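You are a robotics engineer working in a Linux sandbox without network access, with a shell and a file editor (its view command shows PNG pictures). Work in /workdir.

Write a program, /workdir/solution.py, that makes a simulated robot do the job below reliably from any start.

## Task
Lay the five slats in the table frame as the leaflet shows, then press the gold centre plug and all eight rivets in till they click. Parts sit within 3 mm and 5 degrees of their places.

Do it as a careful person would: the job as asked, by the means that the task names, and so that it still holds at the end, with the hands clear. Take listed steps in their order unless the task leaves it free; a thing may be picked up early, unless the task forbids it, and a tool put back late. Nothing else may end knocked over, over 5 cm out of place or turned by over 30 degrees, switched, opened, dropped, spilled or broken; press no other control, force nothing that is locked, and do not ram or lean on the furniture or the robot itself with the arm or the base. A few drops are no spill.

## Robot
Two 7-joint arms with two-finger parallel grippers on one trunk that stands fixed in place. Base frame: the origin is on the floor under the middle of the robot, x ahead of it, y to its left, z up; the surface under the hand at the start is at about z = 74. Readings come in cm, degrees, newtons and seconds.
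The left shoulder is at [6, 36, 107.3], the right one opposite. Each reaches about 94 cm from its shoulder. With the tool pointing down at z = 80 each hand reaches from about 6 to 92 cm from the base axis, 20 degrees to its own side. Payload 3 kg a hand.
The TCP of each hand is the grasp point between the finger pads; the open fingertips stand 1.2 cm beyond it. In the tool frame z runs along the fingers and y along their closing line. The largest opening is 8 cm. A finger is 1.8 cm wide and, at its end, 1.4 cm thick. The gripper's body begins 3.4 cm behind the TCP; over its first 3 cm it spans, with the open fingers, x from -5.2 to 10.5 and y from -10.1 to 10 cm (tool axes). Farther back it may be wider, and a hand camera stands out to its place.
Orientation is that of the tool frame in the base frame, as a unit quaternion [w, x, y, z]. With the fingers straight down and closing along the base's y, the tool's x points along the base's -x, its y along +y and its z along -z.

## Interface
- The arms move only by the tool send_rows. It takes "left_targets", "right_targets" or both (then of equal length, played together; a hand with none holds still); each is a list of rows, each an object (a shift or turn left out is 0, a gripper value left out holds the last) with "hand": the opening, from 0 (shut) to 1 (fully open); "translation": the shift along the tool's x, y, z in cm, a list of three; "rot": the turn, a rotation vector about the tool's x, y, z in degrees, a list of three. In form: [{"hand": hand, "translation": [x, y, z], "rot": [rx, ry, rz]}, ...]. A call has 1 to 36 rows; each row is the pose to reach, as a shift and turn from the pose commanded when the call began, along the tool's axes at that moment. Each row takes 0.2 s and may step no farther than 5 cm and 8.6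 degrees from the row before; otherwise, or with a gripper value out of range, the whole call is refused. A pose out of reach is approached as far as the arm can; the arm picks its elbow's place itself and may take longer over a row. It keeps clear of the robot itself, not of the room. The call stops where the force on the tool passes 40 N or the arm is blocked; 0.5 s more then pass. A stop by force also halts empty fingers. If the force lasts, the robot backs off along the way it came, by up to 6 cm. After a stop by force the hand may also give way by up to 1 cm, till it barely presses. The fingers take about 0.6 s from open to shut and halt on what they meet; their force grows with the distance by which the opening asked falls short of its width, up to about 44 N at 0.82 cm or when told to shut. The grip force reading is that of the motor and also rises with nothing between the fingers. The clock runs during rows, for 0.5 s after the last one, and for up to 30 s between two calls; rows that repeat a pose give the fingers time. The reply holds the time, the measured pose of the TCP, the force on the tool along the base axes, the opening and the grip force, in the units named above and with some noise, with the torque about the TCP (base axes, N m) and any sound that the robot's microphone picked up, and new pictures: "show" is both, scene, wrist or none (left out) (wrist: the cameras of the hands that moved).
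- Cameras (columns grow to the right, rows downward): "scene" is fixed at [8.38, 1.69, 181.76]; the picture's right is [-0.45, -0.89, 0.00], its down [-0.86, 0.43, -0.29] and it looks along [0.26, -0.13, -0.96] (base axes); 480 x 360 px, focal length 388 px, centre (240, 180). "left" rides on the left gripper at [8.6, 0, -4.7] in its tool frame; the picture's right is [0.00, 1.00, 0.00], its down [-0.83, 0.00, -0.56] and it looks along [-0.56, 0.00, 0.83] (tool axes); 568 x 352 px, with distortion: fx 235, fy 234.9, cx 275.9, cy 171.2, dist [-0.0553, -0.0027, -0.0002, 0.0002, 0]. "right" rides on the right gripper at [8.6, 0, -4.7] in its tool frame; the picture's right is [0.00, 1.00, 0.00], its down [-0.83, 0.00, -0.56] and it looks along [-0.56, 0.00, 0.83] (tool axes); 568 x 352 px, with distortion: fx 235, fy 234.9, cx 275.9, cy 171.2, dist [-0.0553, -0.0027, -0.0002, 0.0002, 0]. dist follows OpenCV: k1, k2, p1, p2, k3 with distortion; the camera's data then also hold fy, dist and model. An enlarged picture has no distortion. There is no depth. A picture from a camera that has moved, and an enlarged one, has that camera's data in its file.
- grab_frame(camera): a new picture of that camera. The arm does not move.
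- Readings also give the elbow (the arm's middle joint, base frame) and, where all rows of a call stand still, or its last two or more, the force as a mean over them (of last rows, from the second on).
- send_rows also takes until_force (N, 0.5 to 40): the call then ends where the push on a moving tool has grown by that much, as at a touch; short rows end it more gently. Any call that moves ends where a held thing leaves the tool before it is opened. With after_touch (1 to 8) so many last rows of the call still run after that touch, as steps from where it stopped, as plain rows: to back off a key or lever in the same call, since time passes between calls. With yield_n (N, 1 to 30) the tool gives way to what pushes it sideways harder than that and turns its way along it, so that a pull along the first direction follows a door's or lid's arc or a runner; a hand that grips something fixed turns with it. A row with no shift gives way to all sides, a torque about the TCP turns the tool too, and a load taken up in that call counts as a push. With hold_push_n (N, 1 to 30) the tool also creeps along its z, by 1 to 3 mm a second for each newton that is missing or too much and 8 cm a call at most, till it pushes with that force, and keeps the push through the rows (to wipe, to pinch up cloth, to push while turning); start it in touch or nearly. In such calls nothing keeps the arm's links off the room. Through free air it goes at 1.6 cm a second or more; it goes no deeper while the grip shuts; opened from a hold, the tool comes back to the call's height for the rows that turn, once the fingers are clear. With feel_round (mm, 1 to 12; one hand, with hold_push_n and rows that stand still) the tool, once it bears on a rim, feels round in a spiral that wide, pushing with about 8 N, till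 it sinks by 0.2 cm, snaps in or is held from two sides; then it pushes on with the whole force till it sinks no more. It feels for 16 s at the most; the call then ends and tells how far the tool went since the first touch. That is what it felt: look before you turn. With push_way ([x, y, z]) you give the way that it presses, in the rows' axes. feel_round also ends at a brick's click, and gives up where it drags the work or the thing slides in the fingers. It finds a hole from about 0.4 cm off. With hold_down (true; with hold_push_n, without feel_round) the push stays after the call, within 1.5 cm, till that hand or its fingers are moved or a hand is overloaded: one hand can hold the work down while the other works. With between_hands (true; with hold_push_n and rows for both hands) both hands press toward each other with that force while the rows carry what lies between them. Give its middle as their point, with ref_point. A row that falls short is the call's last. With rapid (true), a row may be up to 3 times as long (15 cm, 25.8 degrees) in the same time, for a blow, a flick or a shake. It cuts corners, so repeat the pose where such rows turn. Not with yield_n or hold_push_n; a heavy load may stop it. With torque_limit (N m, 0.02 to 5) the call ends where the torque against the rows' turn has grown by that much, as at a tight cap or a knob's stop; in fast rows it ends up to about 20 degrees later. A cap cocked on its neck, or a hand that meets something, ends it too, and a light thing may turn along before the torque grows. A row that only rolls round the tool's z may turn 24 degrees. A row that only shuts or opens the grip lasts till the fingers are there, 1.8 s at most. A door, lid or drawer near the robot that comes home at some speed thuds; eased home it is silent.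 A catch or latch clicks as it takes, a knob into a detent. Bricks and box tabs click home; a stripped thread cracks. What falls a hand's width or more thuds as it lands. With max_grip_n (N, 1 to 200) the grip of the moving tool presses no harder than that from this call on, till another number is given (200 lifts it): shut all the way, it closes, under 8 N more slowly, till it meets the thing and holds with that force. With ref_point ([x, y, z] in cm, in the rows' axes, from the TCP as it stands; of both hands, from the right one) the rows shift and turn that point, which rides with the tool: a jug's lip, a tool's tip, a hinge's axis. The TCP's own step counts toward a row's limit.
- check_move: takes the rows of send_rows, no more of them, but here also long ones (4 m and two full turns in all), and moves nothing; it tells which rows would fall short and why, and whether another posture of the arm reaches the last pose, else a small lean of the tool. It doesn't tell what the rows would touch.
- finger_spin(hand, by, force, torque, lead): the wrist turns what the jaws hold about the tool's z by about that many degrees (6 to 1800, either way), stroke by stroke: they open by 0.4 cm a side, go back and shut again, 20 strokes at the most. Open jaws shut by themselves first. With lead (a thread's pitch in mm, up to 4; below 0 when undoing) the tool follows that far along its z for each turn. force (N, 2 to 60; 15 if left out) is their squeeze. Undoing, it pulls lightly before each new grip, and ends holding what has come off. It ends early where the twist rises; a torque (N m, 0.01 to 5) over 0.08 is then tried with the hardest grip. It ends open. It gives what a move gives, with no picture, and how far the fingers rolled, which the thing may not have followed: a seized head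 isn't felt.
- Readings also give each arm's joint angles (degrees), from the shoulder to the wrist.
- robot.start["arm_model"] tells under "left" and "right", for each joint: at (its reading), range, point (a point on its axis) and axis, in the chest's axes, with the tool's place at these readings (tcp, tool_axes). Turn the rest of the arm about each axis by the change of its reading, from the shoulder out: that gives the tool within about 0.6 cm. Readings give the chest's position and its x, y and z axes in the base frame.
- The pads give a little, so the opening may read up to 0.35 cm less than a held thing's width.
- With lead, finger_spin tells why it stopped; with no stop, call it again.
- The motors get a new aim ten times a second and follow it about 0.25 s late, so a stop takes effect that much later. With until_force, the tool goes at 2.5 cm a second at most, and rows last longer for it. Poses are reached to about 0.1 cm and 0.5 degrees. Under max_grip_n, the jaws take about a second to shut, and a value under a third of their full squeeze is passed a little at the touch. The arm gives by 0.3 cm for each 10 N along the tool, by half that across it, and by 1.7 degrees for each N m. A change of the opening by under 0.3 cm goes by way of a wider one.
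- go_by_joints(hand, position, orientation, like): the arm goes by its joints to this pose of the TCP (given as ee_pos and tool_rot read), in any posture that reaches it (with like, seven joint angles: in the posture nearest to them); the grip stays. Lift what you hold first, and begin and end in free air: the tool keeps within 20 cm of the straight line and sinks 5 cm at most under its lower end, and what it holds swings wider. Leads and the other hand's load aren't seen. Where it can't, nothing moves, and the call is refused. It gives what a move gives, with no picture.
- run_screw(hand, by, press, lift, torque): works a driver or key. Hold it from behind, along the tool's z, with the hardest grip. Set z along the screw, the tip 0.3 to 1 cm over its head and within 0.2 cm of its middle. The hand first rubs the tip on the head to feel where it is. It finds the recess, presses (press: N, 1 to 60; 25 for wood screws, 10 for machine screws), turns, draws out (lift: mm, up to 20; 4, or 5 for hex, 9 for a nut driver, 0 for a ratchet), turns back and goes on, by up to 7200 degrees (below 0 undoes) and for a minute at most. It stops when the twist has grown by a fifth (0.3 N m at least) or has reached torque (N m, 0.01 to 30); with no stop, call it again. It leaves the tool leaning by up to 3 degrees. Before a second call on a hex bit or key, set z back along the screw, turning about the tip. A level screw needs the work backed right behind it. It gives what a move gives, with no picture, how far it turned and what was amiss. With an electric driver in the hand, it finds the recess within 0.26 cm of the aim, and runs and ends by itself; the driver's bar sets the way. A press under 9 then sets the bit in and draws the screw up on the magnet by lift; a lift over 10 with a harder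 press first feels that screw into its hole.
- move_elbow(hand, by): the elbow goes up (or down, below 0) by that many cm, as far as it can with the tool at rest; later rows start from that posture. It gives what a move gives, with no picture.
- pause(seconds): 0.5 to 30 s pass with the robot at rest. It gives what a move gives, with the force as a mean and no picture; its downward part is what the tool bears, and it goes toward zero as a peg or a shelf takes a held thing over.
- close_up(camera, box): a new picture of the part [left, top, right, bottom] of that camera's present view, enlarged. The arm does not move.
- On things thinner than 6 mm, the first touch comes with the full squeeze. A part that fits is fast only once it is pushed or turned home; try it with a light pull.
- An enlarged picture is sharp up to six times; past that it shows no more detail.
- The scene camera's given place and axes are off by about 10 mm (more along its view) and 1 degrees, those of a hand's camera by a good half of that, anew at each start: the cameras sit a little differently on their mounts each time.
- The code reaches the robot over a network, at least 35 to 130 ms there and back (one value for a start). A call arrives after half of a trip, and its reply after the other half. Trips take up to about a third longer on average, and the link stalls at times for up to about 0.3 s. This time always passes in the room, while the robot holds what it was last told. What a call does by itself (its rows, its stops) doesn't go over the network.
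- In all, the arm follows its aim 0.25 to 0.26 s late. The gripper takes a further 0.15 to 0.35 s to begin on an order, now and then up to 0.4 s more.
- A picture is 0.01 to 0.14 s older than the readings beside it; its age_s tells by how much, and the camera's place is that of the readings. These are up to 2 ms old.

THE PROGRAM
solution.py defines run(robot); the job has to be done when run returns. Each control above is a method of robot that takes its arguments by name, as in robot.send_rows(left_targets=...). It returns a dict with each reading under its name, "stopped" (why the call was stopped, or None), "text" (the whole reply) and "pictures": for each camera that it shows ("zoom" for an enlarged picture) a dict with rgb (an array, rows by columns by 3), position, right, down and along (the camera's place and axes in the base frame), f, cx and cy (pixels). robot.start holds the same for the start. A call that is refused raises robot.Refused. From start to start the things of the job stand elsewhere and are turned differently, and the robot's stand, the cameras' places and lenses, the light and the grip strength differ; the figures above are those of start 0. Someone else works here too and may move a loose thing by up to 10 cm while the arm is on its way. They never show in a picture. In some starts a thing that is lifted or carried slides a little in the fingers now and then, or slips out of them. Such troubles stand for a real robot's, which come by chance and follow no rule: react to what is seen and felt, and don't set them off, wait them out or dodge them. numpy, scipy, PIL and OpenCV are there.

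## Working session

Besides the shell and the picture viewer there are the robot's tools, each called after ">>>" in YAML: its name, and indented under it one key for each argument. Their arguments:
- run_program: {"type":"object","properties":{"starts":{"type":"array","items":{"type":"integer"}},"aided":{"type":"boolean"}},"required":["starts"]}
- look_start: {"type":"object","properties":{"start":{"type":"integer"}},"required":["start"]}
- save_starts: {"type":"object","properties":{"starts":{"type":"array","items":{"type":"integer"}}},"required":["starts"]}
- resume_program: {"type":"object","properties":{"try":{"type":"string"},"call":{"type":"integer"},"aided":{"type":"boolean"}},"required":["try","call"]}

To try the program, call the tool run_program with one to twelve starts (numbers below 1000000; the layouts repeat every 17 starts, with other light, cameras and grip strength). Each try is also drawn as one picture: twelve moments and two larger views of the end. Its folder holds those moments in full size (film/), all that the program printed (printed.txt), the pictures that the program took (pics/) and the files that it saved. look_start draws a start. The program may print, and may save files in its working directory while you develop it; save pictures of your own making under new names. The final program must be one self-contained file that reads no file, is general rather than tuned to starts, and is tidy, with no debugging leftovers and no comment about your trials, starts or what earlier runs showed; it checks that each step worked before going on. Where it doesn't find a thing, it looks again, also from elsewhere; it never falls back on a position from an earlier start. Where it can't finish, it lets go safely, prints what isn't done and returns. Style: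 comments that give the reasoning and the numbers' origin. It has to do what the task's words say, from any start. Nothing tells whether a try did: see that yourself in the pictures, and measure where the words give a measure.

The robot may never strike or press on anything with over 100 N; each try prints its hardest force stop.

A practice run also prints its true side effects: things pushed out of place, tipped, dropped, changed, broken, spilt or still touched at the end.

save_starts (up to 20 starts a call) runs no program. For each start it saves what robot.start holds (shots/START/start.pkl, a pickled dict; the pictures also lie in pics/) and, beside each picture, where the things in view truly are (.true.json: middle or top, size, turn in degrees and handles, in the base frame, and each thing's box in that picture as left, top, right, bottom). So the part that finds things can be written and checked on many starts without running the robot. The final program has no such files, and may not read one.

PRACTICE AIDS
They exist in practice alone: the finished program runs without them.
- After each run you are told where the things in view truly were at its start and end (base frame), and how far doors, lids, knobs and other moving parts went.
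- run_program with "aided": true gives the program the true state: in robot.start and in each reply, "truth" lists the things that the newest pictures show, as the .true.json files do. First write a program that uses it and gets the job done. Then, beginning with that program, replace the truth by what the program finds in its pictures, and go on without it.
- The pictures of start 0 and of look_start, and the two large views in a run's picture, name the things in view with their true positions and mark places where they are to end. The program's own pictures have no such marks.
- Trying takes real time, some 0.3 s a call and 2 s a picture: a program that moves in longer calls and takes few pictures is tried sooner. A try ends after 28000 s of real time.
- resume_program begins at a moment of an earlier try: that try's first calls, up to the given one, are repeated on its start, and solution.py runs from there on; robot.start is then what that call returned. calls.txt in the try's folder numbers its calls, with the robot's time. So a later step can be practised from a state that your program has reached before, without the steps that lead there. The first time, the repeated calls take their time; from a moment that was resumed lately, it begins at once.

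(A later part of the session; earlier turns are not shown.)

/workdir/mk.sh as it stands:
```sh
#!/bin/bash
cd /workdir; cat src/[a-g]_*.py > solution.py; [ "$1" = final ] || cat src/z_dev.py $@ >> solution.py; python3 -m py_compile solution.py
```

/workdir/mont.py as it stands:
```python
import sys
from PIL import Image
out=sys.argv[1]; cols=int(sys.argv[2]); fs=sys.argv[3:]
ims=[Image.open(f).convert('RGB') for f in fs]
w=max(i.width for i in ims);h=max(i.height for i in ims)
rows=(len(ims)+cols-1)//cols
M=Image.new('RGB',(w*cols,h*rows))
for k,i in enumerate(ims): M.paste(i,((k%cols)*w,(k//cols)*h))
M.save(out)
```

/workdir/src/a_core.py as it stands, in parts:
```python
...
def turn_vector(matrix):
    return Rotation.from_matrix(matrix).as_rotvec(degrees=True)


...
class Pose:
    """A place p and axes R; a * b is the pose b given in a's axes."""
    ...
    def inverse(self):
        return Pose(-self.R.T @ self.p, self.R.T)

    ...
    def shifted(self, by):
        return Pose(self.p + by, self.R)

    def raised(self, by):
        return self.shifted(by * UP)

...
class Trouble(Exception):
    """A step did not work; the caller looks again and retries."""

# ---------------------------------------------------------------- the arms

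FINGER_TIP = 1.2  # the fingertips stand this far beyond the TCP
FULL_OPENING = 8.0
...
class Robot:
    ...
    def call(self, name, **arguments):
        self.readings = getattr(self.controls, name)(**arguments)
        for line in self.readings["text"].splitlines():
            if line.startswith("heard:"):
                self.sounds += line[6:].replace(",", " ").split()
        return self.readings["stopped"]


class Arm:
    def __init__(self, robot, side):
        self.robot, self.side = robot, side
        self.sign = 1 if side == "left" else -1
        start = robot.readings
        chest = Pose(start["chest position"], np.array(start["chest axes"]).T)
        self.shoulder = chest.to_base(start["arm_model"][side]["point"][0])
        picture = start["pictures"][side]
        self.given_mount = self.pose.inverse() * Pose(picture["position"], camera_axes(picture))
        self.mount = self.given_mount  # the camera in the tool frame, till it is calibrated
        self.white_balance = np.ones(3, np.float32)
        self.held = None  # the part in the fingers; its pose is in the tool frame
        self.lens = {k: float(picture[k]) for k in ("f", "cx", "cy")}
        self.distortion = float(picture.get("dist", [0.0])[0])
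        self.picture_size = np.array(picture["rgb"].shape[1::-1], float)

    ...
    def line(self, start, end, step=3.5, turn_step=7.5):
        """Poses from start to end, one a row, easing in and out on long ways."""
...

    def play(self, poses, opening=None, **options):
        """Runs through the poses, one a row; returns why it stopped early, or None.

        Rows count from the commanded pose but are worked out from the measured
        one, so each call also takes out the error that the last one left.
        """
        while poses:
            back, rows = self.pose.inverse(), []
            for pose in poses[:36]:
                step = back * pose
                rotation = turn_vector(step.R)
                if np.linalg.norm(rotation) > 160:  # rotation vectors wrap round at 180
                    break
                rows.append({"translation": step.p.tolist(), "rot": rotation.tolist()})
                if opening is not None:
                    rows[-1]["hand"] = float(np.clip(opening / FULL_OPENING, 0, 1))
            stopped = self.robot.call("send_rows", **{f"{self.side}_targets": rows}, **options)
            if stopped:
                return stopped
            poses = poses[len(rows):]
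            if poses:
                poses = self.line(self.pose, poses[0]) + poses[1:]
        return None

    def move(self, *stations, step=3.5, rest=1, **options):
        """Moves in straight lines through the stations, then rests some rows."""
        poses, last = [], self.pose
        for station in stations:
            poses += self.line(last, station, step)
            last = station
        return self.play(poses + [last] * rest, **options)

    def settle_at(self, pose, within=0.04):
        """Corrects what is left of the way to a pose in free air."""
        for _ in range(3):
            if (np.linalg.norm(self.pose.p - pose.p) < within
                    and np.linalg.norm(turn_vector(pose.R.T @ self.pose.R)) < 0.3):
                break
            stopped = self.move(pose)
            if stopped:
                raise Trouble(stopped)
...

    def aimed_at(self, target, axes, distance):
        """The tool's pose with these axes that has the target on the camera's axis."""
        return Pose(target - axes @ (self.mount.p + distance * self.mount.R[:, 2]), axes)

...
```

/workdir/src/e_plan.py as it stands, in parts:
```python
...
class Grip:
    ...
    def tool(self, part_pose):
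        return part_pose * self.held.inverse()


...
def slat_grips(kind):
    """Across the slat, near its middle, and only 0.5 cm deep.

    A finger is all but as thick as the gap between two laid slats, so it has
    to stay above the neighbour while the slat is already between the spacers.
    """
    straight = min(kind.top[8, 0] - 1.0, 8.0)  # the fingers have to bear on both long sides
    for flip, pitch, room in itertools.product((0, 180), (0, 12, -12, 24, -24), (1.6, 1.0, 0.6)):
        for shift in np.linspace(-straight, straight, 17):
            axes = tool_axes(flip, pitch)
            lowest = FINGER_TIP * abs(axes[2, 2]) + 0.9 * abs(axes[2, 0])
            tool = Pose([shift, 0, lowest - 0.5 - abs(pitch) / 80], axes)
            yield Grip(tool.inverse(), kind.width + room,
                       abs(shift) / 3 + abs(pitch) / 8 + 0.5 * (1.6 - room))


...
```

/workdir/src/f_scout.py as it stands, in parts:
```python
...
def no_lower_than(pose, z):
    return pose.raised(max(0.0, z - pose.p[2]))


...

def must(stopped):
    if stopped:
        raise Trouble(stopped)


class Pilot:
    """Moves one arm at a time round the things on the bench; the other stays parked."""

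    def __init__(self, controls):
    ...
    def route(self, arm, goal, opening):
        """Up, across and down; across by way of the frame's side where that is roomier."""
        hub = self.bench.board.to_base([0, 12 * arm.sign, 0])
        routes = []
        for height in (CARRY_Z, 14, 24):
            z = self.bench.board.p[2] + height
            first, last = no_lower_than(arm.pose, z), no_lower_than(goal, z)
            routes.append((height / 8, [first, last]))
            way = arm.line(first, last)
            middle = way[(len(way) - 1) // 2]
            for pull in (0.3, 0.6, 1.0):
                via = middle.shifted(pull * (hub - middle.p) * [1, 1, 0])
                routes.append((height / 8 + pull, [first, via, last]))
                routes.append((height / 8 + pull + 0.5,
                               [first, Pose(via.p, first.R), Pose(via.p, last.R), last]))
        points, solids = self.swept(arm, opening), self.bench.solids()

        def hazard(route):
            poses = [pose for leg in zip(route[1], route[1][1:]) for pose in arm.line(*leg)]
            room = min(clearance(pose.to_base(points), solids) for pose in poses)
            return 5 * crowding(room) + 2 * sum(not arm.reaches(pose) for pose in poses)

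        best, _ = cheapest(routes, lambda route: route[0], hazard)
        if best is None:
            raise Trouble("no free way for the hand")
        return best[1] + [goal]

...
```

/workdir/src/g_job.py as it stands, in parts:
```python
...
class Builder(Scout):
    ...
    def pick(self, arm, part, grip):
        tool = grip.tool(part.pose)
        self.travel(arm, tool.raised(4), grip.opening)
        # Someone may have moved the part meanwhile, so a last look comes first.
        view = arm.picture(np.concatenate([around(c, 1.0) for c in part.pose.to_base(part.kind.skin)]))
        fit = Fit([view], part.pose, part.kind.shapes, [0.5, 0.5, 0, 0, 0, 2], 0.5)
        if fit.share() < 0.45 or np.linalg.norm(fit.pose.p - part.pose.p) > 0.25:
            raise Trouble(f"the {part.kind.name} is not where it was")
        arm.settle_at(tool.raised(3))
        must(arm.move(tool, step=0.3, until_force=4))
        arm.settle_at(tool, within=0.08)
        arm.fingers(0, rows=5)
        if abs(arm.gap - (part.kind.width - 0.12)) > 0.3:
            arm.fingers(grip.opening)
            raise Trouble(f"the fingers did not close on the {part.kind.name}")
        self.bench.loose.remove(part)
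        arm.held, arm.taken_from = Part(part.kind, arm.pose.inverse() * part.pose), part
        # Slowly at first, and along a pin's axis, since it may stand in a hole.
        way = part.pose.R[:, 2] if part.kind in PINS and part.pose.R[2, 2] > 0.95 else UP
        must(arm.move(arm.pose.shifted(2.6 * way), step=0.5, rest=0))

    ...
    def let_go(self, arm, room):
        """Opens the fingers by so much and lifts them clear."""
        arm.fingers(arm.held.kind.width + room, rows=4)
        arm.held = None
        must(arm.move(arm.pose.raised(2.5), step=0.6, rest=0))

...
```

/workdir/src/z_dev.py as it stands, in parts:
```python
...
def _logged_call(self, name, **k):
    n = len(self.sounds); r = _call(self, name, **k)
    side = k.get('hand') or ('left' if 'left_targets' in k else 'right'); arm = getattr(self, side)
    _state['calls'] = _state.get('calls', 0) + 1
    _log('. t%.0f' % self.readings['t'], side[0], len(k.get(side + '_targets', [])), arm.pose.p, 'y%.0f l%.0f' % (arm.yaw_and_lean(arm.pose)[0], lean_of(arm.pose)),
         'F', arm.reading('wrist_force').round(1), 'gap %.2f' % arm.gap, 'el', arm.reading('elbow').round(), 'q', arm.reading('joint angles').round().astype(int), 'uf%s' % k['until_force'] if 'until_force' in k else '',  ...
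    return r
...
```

```bash
cd /workdir && python3 - <<'E'
def sub(f,a,b):
    s=open(f).read(); assert a in s,(f,a); open(f,'w').write(s.replace(a,b))
s=open('src/a_core.py').read()
a=s.index('    def play(self'); b=s.index('    def aimed_at')
s=s[:a]+'''    def play(self, poses, opening=None, **options):
        """Runs through the poses, one a row; returns why it stopped early, or None."""
        while poses:
            back, rows = self.aim.inverse(), []
            for pose in poses[:36]:
                step = back * pose
                rotation = turn_vector(step.R)
                if np.linalg.norm(rotation) > 160:  # rotation vectors wrap round at 180
                    break
                rows.append({"translation": step.p.tolist(), "rot": rotation.tolist()})
                if opening is not None:
                    rows[-1]["hand"] = float(np.clip(opening / FULL_OPENING, 0, 1))
            stopped = self.robot.call("send_rows", **{f"{self.side}_targets": rows}, **options)
            if stopped:
                self.aim = self.pose
                return stopped
            self.aim, poses = poses[len(rows) - 1], poses[len(rows):]
        return None

    def move(self, *stations, step=3.5, rest=1, **options):
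        """Moves in straight lines through the stations, then rests some rows."""
        poses, last = [], self.aim
        for station in stations:
            poses += self.line(last, station, step)
            last = station
        return self.play(poses + [last] * rest, **options)

    def settle_at(self, pose, within=0.1):
        """Comes to a pose in free air.

        Each move ends some 0.5 mm off at random, so a miss is mostly just tried
        again; a third of it is put down to the aim itself having drifted.
        """
        for _ in range(4):
            must(self.move(pose.raised(0.2), pose))
            miss = self.pose.p - pose.p
            self.aim = self.aim.shifted(miss / 3)
            if np.linalg.norm(miss) < within:
                break

    def fingers(self, opening, rows=3, **options):
        return self.play([self.aim] * rows, opening, **options)

'''+s[b:]
s=s.replace('''        self.held = None  # the part''','''        self.aim = self.pose  # the commanded pose, from which rows count
        self.held = None  # the part''')
s=s.replace('''

# ---------------------------------------------------------------- the arms''','''

def must(stopped):
    if stopped:
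        raise Trouble(stopped)


# ---------------------------------------------------------------- the arms''')
open('src/a_core.py','w').write(s)
sub('src/f_scout.py','''def must(stopped):
    if stopped:
        raise Trouble(stopped)


''','')
sub('src/f_scout.py','no_lower_than(arm.pose, z)','no_lower_than(arm.aim, z)')
sub('src/g_job.py','''        arm.settle_at(tool.raised(3))
        must(arm.move(tool, step=0.3, until_force=4))
        arm.settle_at(tool, within=0.08)
''','''        arm.settle_at(tool.raised(2))
        must(arm.move(tool, step=0.25, until_force=4))
''')
sub('src/g_job.py','arm.pose.shifted(2.6 * way)','arm.aim.shifted(2.6 * way)')
sub('src/g_job.py','arm.move(arm.pose.raised(2.5)','arm.move(arm.aim.raised(2.5)')
sub('src/e_plan.py','lowest - 0.5 - abs(pitch) / 80','lowest - 1.0')
sub('src/z_dev.py',"'gap %.2f' % arm.gap,","'gap %.2f' % arm.gap, 'e', (arm.pose.p - (arm.aim * Pose(k[side + '_targets'][-1]['translation'])).p) if side + '_targets' in k else '',")
E
./mk.sh; grep -h "until_force\|touch" runs/00[3-6]*/printed.txt | head -5 | cut -c1-300
```

```text
(no output)
```

>>> run_program:
  starts: [0,1,2]
  aided: true

```text
start 0: the program ran to its end; ended at 47 s after 32 calls; force stops 0; side effects: none; picture: runs/011_start0/film.png
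truly, at the start (base frame, cm): long teak slat middle [46.0, 12.2, 75.8], turned -90.0 degrees; middling teak slat middle [46.0, 19.2, 75.8], turned 90.0 degrees; middling teak slat middle [46.0, -28.2, 75.8], turned -90.0 degrees; short teak slat middle [46.0, 26.2, 75.8], turned 90.0 degrees; short teak slat middle [53.4, -34.5, 75.8], turned 94.0 degrees; black push rivet middle [46.7, 39.1, 75.5], turned 43.0 degrees; black push rivet middle [40.5, 36.1, 75.5], turned -97.0 degrees; black push rivet middle [53.1, 36.1, 75.5], turned -168.0 degrees; black push rivet middle [42.6, -49.6, 76.6], turned -180.0 degrees; black push rivet middle [62.4, -26.4, 76.6], turned -19.0 degrees; black push rivet middle [56.9, -42.5, 76.6], turned -175.0 degrees; black push rivet middle [41.4, -55.4, 75.5], turned 125.0 degrees; gold centre plug middle [29.3, -38.1, 76.6], turned 131.0 degrees; table leaflet middle [77.3, -1.9, 87.3], turned -84.0 degrees; side table frame middle [46.0, -8.0, 77.1], turned -90.0 degrees; table job board middle [46.0, -8.0, 75.7], turned -90.0 degrees
truly, at the end (base frame, cm): long teak slat middle [46.0, 12.2, 75.8], turned -90.0 degrees; middling teak slat middle [46.0, 19.2, 75.8], turned 90.0 degrees; middling teak slat middle [46.0, -28.2, 75.8], turned -90.0 degrees; short teak slat middle [46.0, 26.2, 75.8], turned 90.0 degrees; short teak slat middle [53.4, -34.5, 75.8], turned 94.0 degrees; black push rivet middle [30.4, 28.5, 76.6], turned 110.0 degrees; black push rivet middle [46.7, 39.1, 75.5], turned 43.0 degrees; black push rivet middle [40.5, 36.1, 75.5], turned -97.0 degrees; black push rivet middle [53.1, 36.1, 75.5], turned -168.0 degrees; black push rivet middle [42.6, -49.6, 76.6], turned -180.0 degrees; black push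 rivet middle [62.4, -26.4, 76.6], turned -19.0 degrees; black push rivet middle [56.9, -42.5, 76.6], turned -175.0 degrees; black push rivet middle [41.4, -55.4, 75.5], turned 125.0 degrees; gold centre plug middle [29.3, -38.1, 76.6], turned 131.0 degrees; side table frame middle [46.0, -8.0, 77.1], turned -90.0 degrees; table job board middle [46.0, -8.0, 75.7], turned -90.0 degrees
gave up: stopped in row 8 (left hand): the arm was blocked (forearm on something outside); the commanded pose is now the measured one
pictures 10 calls 22 snaps 0 other sounds []

start 1: the program ran to its end; ended at 387 s after 225 calls; force stops 0; side effects: st slat3 is still touched; picture: runs/011_start1/film.png
truly, at the start (base frame, cm): long teak slat middle [61.0, 27.2, 75.8], turned -90.0 degrees; middling teak slat middle [61.0, 34.2, 75.8], turned 90.0 degrees; middling teak slat middle [61.0, -13.2, 75.8], turned -90.0 degrees; short teak slat middle [61.0, 41.2, 75.8], turned 90.0 degrees; short teak slat middle [61.0, -20.2, 75.8], turned -90.0 degrees; black push rivet middle [62.1, 56.1, 75.5], turned 149.0 degrees; black push rivet middle [50.4, 55.6, 75.5], turned -55.0 degrees; black push rivet middle [56.4, 56.1, 75.5], turned 2.0 degrees; black push rivet middle [61.3, 51.9, 75.5], turned -64.0 degrees; black push rivet middle [56.1, -38.7, 75.5], turned -80.0 degrees; black push rivet middle [62.5, -36.6, 75.5], turned 110.0 degrees; black push rivet middle [45.6, -22.4, 76.6], turned -76.0 degrees; black push rivet middle [52.8, -37.8, 75.5], turned 30.0 degrees; gold centre plug middle [62.3, -30.5, 76.7], turned 76.0 degrees; side table frame middle [61.0, 7.0, 77.1], turned -90.0 degrees; table job board middle [61.0, 7.0, 75.7], turned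 -90.0 degrees
truly, at the end (base frame, cm): long teak slat middle [60.9, 7.1, 79.2], turned -90.0 degrees; middling teak slat middle [61.0, 12.5, 79.2], turned 90.0 degrees; middling teak slat middle [61.0, 1.5, 79.2], turned -90.0 degrees; short teak slat middle [46.4, 7.5, 103.7], turned 104.0 degrees; short teak slat middle [61.0, -3.9, 79.2], turned -90.0 degrees; black push rivet middle [62.1, 56.1, 75.5], turned 149.0 degrees; black push rivet middle [50.4, 55.6, 75.5], turned -55.0 degrees; black push rivet middle [56.4, 56.1, 75.5], turned 2.0 degrees; black push rivet middle [61.3, 51.9, 75.5], turned -64.0 degrees; black push rivet middle [56.1, -38.7, 75.5], turned -80.0 degrees; black push rivet middle [62.5, -36.6, 75.5], turned 110.0 degrees; black push rivet middle [45.6, -22.4, 76.6], turned -76.0 degrees; black push rivet middle [52.8, -37.8, 75.5], turned 30.0 degrees; gold centre plug middle [62.3, -30.5, 76.7], turned 76.0 degrees; side table frame middle [61.0, 7.0, 77.1], turned -90.0 degrees; table job board middle [61.0, 7.0, 75.7], turned -90.0 degrees
trying again: the middling slat is not where it was
trying again: the middling slat is not where it was
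trying again: the table frame is not to be found
gave up: the table frame is not to be found
pictures 65 calls 160 snaps 0 other sounds []

start 2: the program ran to its end; ended at 292 s after 162 calls; force stops 0; side effects: none; picture: runs/011_start2/film.png
truly, at the start (base frame, cm): long teak slat middle [61.0, 22.2, 75.8], turned -90.0 degrees; middling teak slat middle [61.0, 29.2, 75.8], turned 90.0 degrees; middling teak slat middle [61.0, -18.2, 75.8], turned -90.0 degrees; short teak slat middle [61.0, 36.2, 75.8], turned 90.0 degrees; short teak slat middle [61.0, -25.2, 75.8], turned -90.0 degrees; black push rivet middle [71.0, 48.3, 75.5], turned -157.0 degrees; black push rivet middle [61.2, 49.3, 75.5], turned 65.0 degrees; black push rivet middle [77.8, 31.4, 76.6], turned -85.0 degrees; black push rivet middle [53.7, 50.2, 75.5], turned 110.0 degrees; black push rivet middle [77.5, -36.2, 76.6], turned -46.0 degrees; black push rivet middle [47.3, -23.9, 76.6], turned -174.0 degrees; black push rivet middle [63.6, -41.8, 75.5], turned -87.0 degrees; black push rivet middle [54.2, -37.4, 76.6], turned 60.0 degrees; gold centre plug middle [46.0, -27.7, 76.6], turned -175.0 degrees; side table frame middle [61.0, 2.0, 77.1], turned -90.0 degrees; table job board middle [61.0, 2.0, 75.7], turned -90.0 degrees
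truly, at the end (base frame, cm): long teak slat middle [60.9, 2.0, 79.2], turned -90.0 degrees; middling teak slat middle [61.0, 7.5, 79.2], turned 90.0 degrees; middling teak slat middle [61.1, -3.5, 79.2], turned -90.0 degrees; short teak slat middle [61.0, 36.2, 75.8], turned 90.0 degrees; short teak slat middle [61.0, -11.1, 79.8], turned -90.0 degrees; black push rivet middle [71.0, 48.3, 75.5], turned -157.0 degrees; black push rivet middle [61.2, 49.3, 75.5], turned 65.0 degrees; black push rivet middle [77.8, 31.4, 76.6], turned -85.0 degrees; black push rivet middle [53.7, 50.2, 75.5], turned 110.0 degrees; black push rivet middle [77.5, -36.2, 76.6], turned -46.0 degrees; black push rivet middle [47.3, -23.9, 76.6], turned -174.0 degrees; black push rivet middle [63.6, -41.8, 75.5], turned -87.0 degrees; black push rivet middle [54.2, -37.4, 76.6], turned 60.0 degrees; gold centre plug middle [46.0, -27.7, 76.6], turned -175.0 degrees; side table frame middle [61.0, 2.0, 77.1], turned -90.0 degrees; table job board middle [61.0, 2.0, 75.7], turned -90.0 degrees
trying again: stopped in row 14 (right hand): the held thing left the tool; the commanded pose is now the measured one
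gave up: stopped in row 14 (right hand): the held thing left the tool; the commanded pose is now the measured one
pictures 42 calls 120 snaps 0 other sounds []
```

```bash
cd /workdir && sed -i "s/ 'e', (arm.pose.p - (arm.aim \* Pose(k\[side + '_targets'\]\[-1\]\['translation'\])).p) if side + '_targets' in k else '',//" src/z_dev.py; grep '^ *\. t' runs/011_start0/log.txt | grep -v ' l 1 ' | sed -e 's/ F \[[^]]*\]//' -e 's/ e \[[^]]*\]//' | cut -c1-130; echo; grep -v '^ *\. t' runs/011_start1/log.txt | grep -v picture | awk '/fit_next/{p=1} p' | grep -v '^      <\|^ *> track\|^ *> choose' | cut -c1-140 | awk 'NR>12' | head -150
```

```text
 . t2 r 6 [ 47.84 -40.04 108.1 ] y0 l0 gap 7.99 el [  2. -36. 139.] q [ -3 -23  -3 141  -1  62  -5]   
 . t4 l 7 [ 50.01  12.   111.95] y-0 l15 gap 8.02 el [ 12.  32. 139.] q [ 17  -2   9 111   7  84  24]   
  . t9 l 14 [ 45.1  -12.52  91.74] y30 l15 gap 8.02 el [ 23.  20. 130.] q [39 32 15 95 -7 69 86]   
  . t13 l 10 [38.56 -8.18 89.27] y0 l20 gap 8.02 el [ 16.  24. 136.] q [ 45  14  10 133 -42  28  91]   
  . t17 l 13 [43.93 -6.37 92.22] y-59 l6 gap 8.02 el [ 20.  26. 135.] q [ 26  18  24 118 -14  50   0]   
  . t22 l 13 [46.48 -8.18 94.42] y-0 l20 gap 8.02 el [ 24.  24. 132.] q [ 27  26  19 102   6  68  42]   
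  . t25 l 9 [ 39.16  -4.43 107.04] y-30 l10 gap 8.02 el [ 12.  30. 139.] q [ 26   1  24 115   3  73  19]   
  . t30 l 11 [ 38.93  17.16 104.22] y0 l20 gap 8.02 el [  5.  35. 140.] q [ 14 -17  11 138  11  77  20]   
  . t34 l 11 [ 40.48  32.91 101.42] y-45 l0 gap 8.02 el [ -4.  39. 139.] q [ 11 -32  -6 159  -4  54 -36]   
  . t38 l 10 [ 57.24  27.12 104.42] y-15 l25 gap 8.02 el [ 21.  34. 137.] q [ 12  12  -2 104  -1  89  -5]   
  . t42 l 15 [41.66  8.87 98.67] y60 l10 gap 8.02 el [  7.  33. 139.] q [ 24 -10  16 143 -10  49 106]   
  . t46 l 13 [ 35.66  23.95 100.67] y24 l3 gap 8.02 el [ -5.  41. 138.] q [ 24 -36   0 162  -3  56  49]  STOP stopped in row 8 (le

    ~ fit 6 measure_held [v24] n 182 share 0.88 d [-0.09 -0.01  0.02] [-0.03 -0.04 -0.14]
   < measure_held None P[-0.13 -0.02  0.17] y179.9 l0.2 axis [ 0.2  -0.13] cpu 0.1
    ~ fit 7 track_frame [v24] n 195 share 0.78 d [-0.12 -0.01  0.  ] [ 0.    0.   -0.13]
   < track_frame True P[60.99  7.01 78.46] y0.2 l0.0 cpu 0.1
  < hover [Place[0.  0.  1.4], P[60.99  7.01 79.86] y0.2 l0.0, 0.00]  cpu 0.4
  > measure left long slat P[60.99  7.01 79.86] y0.2 l0.0
    ~ fit 8 track_frame [v25, v26] n 756 share 0.92 d [0.02 0.02 0.  ] [0.   0.   0.01]
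   < track_frame True P[61.    7.03 78.46] y0.2 l0.0 cpu 0.1
  < measure <long slat P[60.9   7.07 79.89] y0.2 l0.8 q0.99 f0>  cpu 1.1
> fit_next middling slat
 > measure left middling slat P[61.02 34.24 76.47] y0.3 l1.5
   ~ fit 9 track_frame [v27, v28] n 5 share 0.50 d [ 0.   -0.09  0.  ] [0.   0.   0.11]
   ~ fit 10 track_frame [v27, v28] n 230 share 0.88 d [0.12 0.06 0.  ] [0.   0.   0.01]
  < track_frame True P[61.13  7.   78.46] y0.3 l0.0 cpu 0.2
 < measure <middling slat P[60.98 34.23 76.5 ] y0.2 l0.5 q1.00 f0>  cpu 1.1
 < choose_grip [left, Grip(P[0.  0.  0.2] y180.0 l0.0 open 5.6 c0.0)]  cpu 0.3
 > pick left <middling slat P[60.98 34.23 76.5 ] y0.2 l0.5 q0.95 f1> Grip(P[0.  0.  0.2] y180.0 l0.0 open 5.6 c0.0)
  ~ fit 11 pick [v29] n 208 share 1.00 d [-0.01 -0.02 -0.  ] [-0.   -0.    0.03]
 > lay_slat left
  > hover left 2.60
   > measure_held left v30
    ~ fit 12 measure_held [v30] n 133 share 0.98 d [-0.    0.03 -0.01] [ 0.02  0.08 -0.16]
    ~ fit 13 measure_held [v30] n 133 share 0.97 d [-0.    0.03 -0.01] [-0.01  0.07 -0.17]
   < measure_held None P[-0.05 -0.02  0.19] y-179.9 l0.1 axis [ 0.02 -0.12] cpu 0.1
    ~ fit 14 track_frame [v30] n 34 share 1.00 d [-0.08  0.01  0.  ] [ 0.    0.   -0.13]
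    ~ fit 15 track_frame [v30] n 135 share 0.84 d [-0.03  0.02  0.  ] [0.   0.   0.01]
   < track_frame True P[61.01  7.03 78.46] y0.2 l0.0 cpu 0.1
  < hover [Place[0.  5.5 1.4], P[60.99 12.53 79.86] y0.2 l0.0, 0.00]  cpu 0.4
  > measure left middling slat P[60.99 12.53 79.86] y0.2 l0.0
    ~ fit 16 track_frame [v31, v32] n 249 share 0.98 d [ 0.02 -0.    0.  ] [0. 0. 0.]
    ~ fit 17 track_frame [v31, v32] n 574 share 0.92 d [-0.01 -0.01  0.  ] [0.   0.   0.02]
   < track_frame True P[61.02  7.01 78.46] y0.2 l0.0 cpu 0.2
  < measure <middling slat P[60.94 12.5  79.95] y0.2 l0.9 q1.00 f0>  cpu 1.2
> fit_next middling slat
 > measure right middling slat P[ 60.99 -13.17  76.38] y179.9 l2.0
   ~ fit 18 track_frame [v33, v34] n 187 share 0.99 d [-0.04  0.05  0.  ] [ 0.    0.   -0.45]
   ~ fit 19 track_frame [v33, v34] n 381 share 0.90 d [0.04 0.01 0.  ] [0.   0.   0.01]
  < track_frame True P[61.02  7.07 78.46] y-0.2 l0.0 cpu 0.2
 < measure <middling slat P[ 60.97 -13.15  76.45] y180.0 l1.2 q0.94 f0>  cpu 1.1
 < choose_grip [right, Grip(P[0.  0.  0.2] y-0.0 l0.0 open 4.6 c0.5)]  cpu 0.3
 > pick right <middling slat P[ 60.97 -13.15  76.45] y180.0 l1.2 q0.95 f1> Grip(P[0.  0.  0.2] y-0.0 l0.0 open 4.6 c0.5)
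  ~ fit 20 pick [v35] n 211 share 0.58 d [ 0.   -0.57  0.  ] [0.   0.   0.29]
  !! pick the middling slat is not where it was
 !! fit_next the middling slat is not where it was
trying again: the middling slat is not where it was
> fit_next middling slat
 > measure right middling slat P[ 60.97 -13.15  76.45] y180.0 l1.2
   ~ fit 21 track_frame [v36, v37] n 159 share 1.00 d [-0.01  0.01  0.  ] [0.   0.   0.07]
   ~ fit 22 track_frame [v36, v37] n 367 share 0.91 d [-0.01 -0.    0.  ] [0. 0. 0.]
  < track_frame True P[61.01  7.07 78.46] y-0.1 l0.0 cpu 0.2
 > search middling slat [ 60.97 -13.15  76.45]
  > scan right [ 60.97 -13.15  75.09] [17, 17]
  < scan None P[93.77  6.77 73.99] y-4.6 l0.0
 !! fit_next the middling slat is not where it was
trying again: the middling slat is not where it was
> fit_next middling slat
 > measure right middling slat P[ 56.69 -12.61  76.44] y-179.8 l0.2
   ~ fit 23 track_frame [v43, v44] n 137 share 0.99 d [-0.01 -0.03  0.  ] [0.   0.   0.06]
   ~ fit 24 track_frame [v43, v44] n 343 share 0.92 d [0.01 0.02 0.  ] [ 0.  0. -0.]
  < track_frame True P[61.    7.06 78.46] y-0.1 l0.0 cpu 0.2
 < measure <middling slat P[ 56.68 -12.63  76.43] y-179.7 l1.2 q0.94 f0>  cpu 1.1
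 < choose_grip [right, Grip(P[0.  0.  0.2] y-0.0 l0.0 open 4.6 c0.5)]  cpu 0.3
 > pick right <middling slat P[ 56.68 -12.63  76.43] y-179.7 l1.2 q0.92 f1> Grip(P[0.  0.  0.2] y-0.0 l0.0 open 4.6 c0.5)
  ~ fit 25 pick [v45] n 212 share 0.98 d [-0.04 -0.    0.  ] [-0.    0.   -0.03]
 > lay_slat right
  > hover right 2.60
   > measure_held right v46
    ~ fit 26 measure_held [v46] n 146 share 0.95 d [-0.03 -0.03 -0.01] [-0.08  0.31 -0.08]
    ~ fit 27 measure_held [v46] n 146 share 0.95 d [-0.03 -0.03 -0.01] [-0.1   0.3  -0.07]
   < measure_held None P[0.02 0.03 0.2 ] y0.1 l0.3 axis [-0.24 -0.18] cpu 0.1
    ~ fit 28 track_frame [v46] n 119 share 0.98 d [ 0.   -0.01  0.  ] [ 0.    0.   -0.14]
    ~ fit 29 track_frame [v46] n 121 share 0.76 d [-0.01  0.    0.  ] [0.   0.   0.03]
   < track_frame True P[60.99  7.05 78.46] y-0.2 l0.0 cpu 0.1
  < hover [Place[ 0.  -5.5  1.4], P[60.97  1.55 79.86] y179.8 l0.0, 0.00]  cpu 0.4
  > measure right middling slat P[60.97  1.55 79.86] y179.8 l0.0
    ~ fit 30 track_frame [v47, v48] n 473 share 0.97 d [-0.    0.01  0.  ] [0.   0.   0.08]
    ~ fit 31 track_frame [v47, v48] n 480 share 0.93 d [-0.01 -0.    0.  ] [0. 0. 0.]
   < track_frame True P[60.98  7.06 78.46] y-0.1 l0.0 cpu 0.2
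  < measure <middling slat P[60.96  1.56 79.86] y179.7 l1.6 q0.88 f0>  cpu 1.2
> fit_next short slat
 > measure right short slat P[ 60.97 -20.16  76.41] y179.9 l0.1
   ~ fit 32 track_frame [v49, v50] n 31 share 1.00 d [ 0.   -0.04  0.  ] [ 0.    0.   -0.19]
   ~ fit 33 track_frame [v49, v50] n 161 share 0.84 d [0.05 0.03 0.  ] [0.   0.   0.02]
  < track_frame True P[61.03  7.05 78.46] y-0.3 l0.0 cpu 0.2
 < measure <short slat P[ 61.   -20.18  76.33] y179.9 l0.0 q0.94 f0>  cpu 1.1
 < choose_grip [right, Grip(P[0.  0.  0.2] y-0.0 l0.0 open 5.6 c0.0)]  cpu 0.5
 > pick right <short slat P[ 61.   -20.18  76.33] y179.9 l0.0 q0.97 f1> Grip(P[0.  0.  0.2] y-0.0 l0.0 open 5.6 c0.0)
  ~ fit 34 pick [v51] n 191 share 0.88 d [-0.05 -0.03  0.  ] [-0.    0.   -0.05]
 > lay_slat right
  > hover right 2.60
   > measure_held right v52
    ~ fit 35 measure_held [v52] n 158 share 0.93 d [-0.01  0.07  0.4 ] [-0.19 -0.03 -0.12]
    ~ fit 36 measure_held [v52] n 157 share 0.92 d [-0.01  0.07  0.39] [-0.13 -0.02 -0.11]
   < measure_held None P[0.05 0.02 0.64] y0.2 l0.3 axis [ 0.15 -0.29] cpu 0.1
    ~ fit 37 track_frame [v52] n 178 share 0.94 d [0.05 0.05 0.  ] [0.   0.   0.18]
    ~ fit 38 track_frame [v52] n 45 share 0.62 d [-0.12 -0.03  0.  ] [ 0.  0. -0.]
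   < track_frame True P[60.97  7.06 78.46] y-0.1 l0.0 cpu 0.1
  < hover [Place[  0.  -11.    1.4], P[60.95 -3.94 79.86] y179.9 l0.0, 0.00]  cpu 0.4
  > measure right short slat P[60.95 -3.94 79.86] y179.9 l0.0
    ~ fit 39 track_frame [v53, v54] n 552 share 0.96 d [ 0.04 -0.01  0.  ] [ 0.    0.   -0.05]
    ~ fit 40 track_frame [v53, v54] n 148 share 0.94 d [-0.02  0.01  0.  ] [0.   0.   0.01]
   < track_frame True P[60.99  7.06 78.46] y-0.1 l0.0 cpu 0.2
  < measure <short slat P[60.96 -3.91 79.88] y180.0 l0.5 q0.94 f0>  cpu 1.1
> fit_next short slat
 > measure left short slat P[60.99 41.25 76.49] y0.2 l0.8
   ~ fit 41 track_frame [v55, v56] n 0 share 0.00 d [0. 0. 0.] [0. 0. 0.]
   ~ fit 42 track_frame [v55, v56] n 18 share 0.44 d [ 0.11 -0.03  0.  ] [ 0.  0. -0.]
  < track_frame False P[60.99  7.06 78.46] y-0.1 l0.0 cpu 0.1
 < measure <short slat P[60.99 41.22 76.45] y0.2 l0.5 q1.00 f0>  cpu 1.2
 < choose_grip [left, Grip(P[0.  0.  0.2] y180.0 l0.0 open 4.6 c0.5)]  cpu 0.4
 > pick left <short slat P[60.99 41.22 76.45] y0.2 l0.5 q0.95 f1> Grip(P[0.  0.  0.2] y180.0 l0.0 open 4.6 c0.5)
  ~ fit 43 pick [v57] n 186 share 0.99 d [-0.01 -0.    0.  ] [-0.    0.    0.04]
 > lay_slat left
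  > hover left 2.60
   > measure_held left v58
    ~ fit 44 measure_held [v58] n 129 share 0.90 d [-0.01 -0.06 -0.02] [ 0.07 -0.03 -0.09]
    ~ fit 45 measure_held [v58] n 129 share 0.89 d [-0.01 -0.06 -0.02] [ 0.09 -0.02 -0.08]
   < measure_held None P[-0.01 -0.02  0.19] y179.9 l0.1 axis [-0.12  0.07] cpu 0.1
    ~ fit 46 track_frame [v58] n 133 share 0.91 d [ 0.12 -0.09  0.  ] [0.   0.   0.23]
    ~ fit 47 track_frame [v58] n 23 share 1.00 d [-0.08  0.06  0.  ] [0. 0. 0.]
   < track_frame False P[60.99  7.06 78.46] y-0.1 l0.0 cpu 0.1
   > find_frame_again left
    !! find_frame_again the table frame is not to be found
   !! hover the table frame is not to be found
  !! lay_slat the table frame is not to be found
 !! fit_next the table frame is not to be found
trying again: the table frame is not to be found
gave up: the table frame is not to be found
```

```bash
cd /workdir && grep '< measure_held' runs/011_start2/log.txt | cut -c1-120; tail -22 runs/011_start2/log.txt | sed -e 's/ el \[.*q \[[^]]*\]//' -e 's/ e \[[^]]*\]//' | cut -c1-170; ls runs/011_start1/pics | tail -8; python3 mont.py my/a.png 2 runs/011_start1/pics/0{59,60,61,62}_zoom.png
```

```text
   < measure_held None P[ 0.04 -0.02  0.26] y179.8 l0.2 axis [ 0.01 -0.2 ] cpu 0.1
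   < measure_held None P[-0.01 -0.01  0.23] y180.0 l0.1 axis [0.06 0.06] cpu 0.1
   < measure_held None P[ 0.04 -0.01  0.33] y-0.1 l0.3 axis [-0.   -0.27] cpu 0.1
  < track_frame True P[61.01  2.03 78.51] y-0.0 l0.0 cpu 0.2
 < measure <short slat P[ 61.01 -25.2   76.44] y-180.0 l0.1 q1.00 f0>  cpu 1.1
 > choose_grip <short slat P[ 61.01 -25.2   76.44] y-180.0 l0.1 q0.94 f1> .
 < choose_grip [right, Grip(P[0.  0.  0.2] y-0.0 l0.0 open 5.6 c0.0)]  cpu 0.3
 > pick right <short slat P[ 61.01 -25.2   76.44] y-180.0 l0.1 q0.94 f1> Grip(P[0.  0.  0.2] y-0.0 l0.0 open 5.6 c0.0)
  . t277 r 1 [ 56.88 -25.93  93.16] y15 l5 F [ 0.5 -0.1  0. ] gap 7.98   
  . t279 r 8 [ 61.01 -25.24  80.46] y0 l0 F [-0.9  0.1 -0.2] gap 5.57   
  # picture 41 f214
  ~ fit 29 pick [v41] n 194 share 1.00 d [0.   0.02 0.  ] [-0.    0.    0.01]
  . t280 r 3 [ 61.1  -25.31  78.6 ] y0 l0 F [-0.2  0.1  0.1] gap 5.57   
  . t282 r 3 [ 61.   -25.27  78.68] y0 l0 F [ 0.7 -0.2  0.5] gap 5.57   
  . t284 r 11 [ 60.92 -25.13  76.78] y0 l0 F [ 0.2 -1.1  0.2] gap 5.57 uf4  
  . t286 r 5 [ 60.95 -25.11  76.8 ] y0 l0 F [1.9 0.8 0.1] gap 3.93   
  . t289 r 7 [ 61.02 -25.07  79.27] y0 l0 F [ 0.1  0.6 -1.2] gap 3.93   
 > lay_slat right
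  > hover right 2.60
   . t292 r 14 [61.14 -8.78 82.98] y-0 l0 F [ 0.5 -0.3 -0.5] gap 0.00  STOP stopped in row 14 (right hand): the held thing left the tool; the commanded pose is now the me
   !! hover stopped in row 14 (right hand): the held thing left the tool; the commanded pose is now the measured one
  !! lay_slat stopped in row 14 (right hand): the held thing left the tool; the commanded pose is now the measured one
 !! fit_next stopped in row 14 (right hand): the held thing left the tool; the commanded pose is now the measured one
trying again: stopped in row 14 (right hand): the held thing left the tool; the commanded pose is now the measured one
gave up: stopped in row 14 (right hand): the held thing left the tool; the commanded pose is now the measured one
251_zoom.json
251_zoom.png
253_zoom.json
253_zoom.png
256_zoom.json
256_zoom.png
258_zoom.json
258_zoom.pngTraceback (most recent call last):
  File "/workdir/mont.py", line 4, in <module>
    ims=[Image.open(f).convert('RGB') for f in fs]
         ~~~~~~~~~~^^^
    fp = builtins.open(filename, "rb")
FileNotFoundError: [Errno 2] No such file or directory: 'runs/011_start1/pics/060_zoom.png'
```

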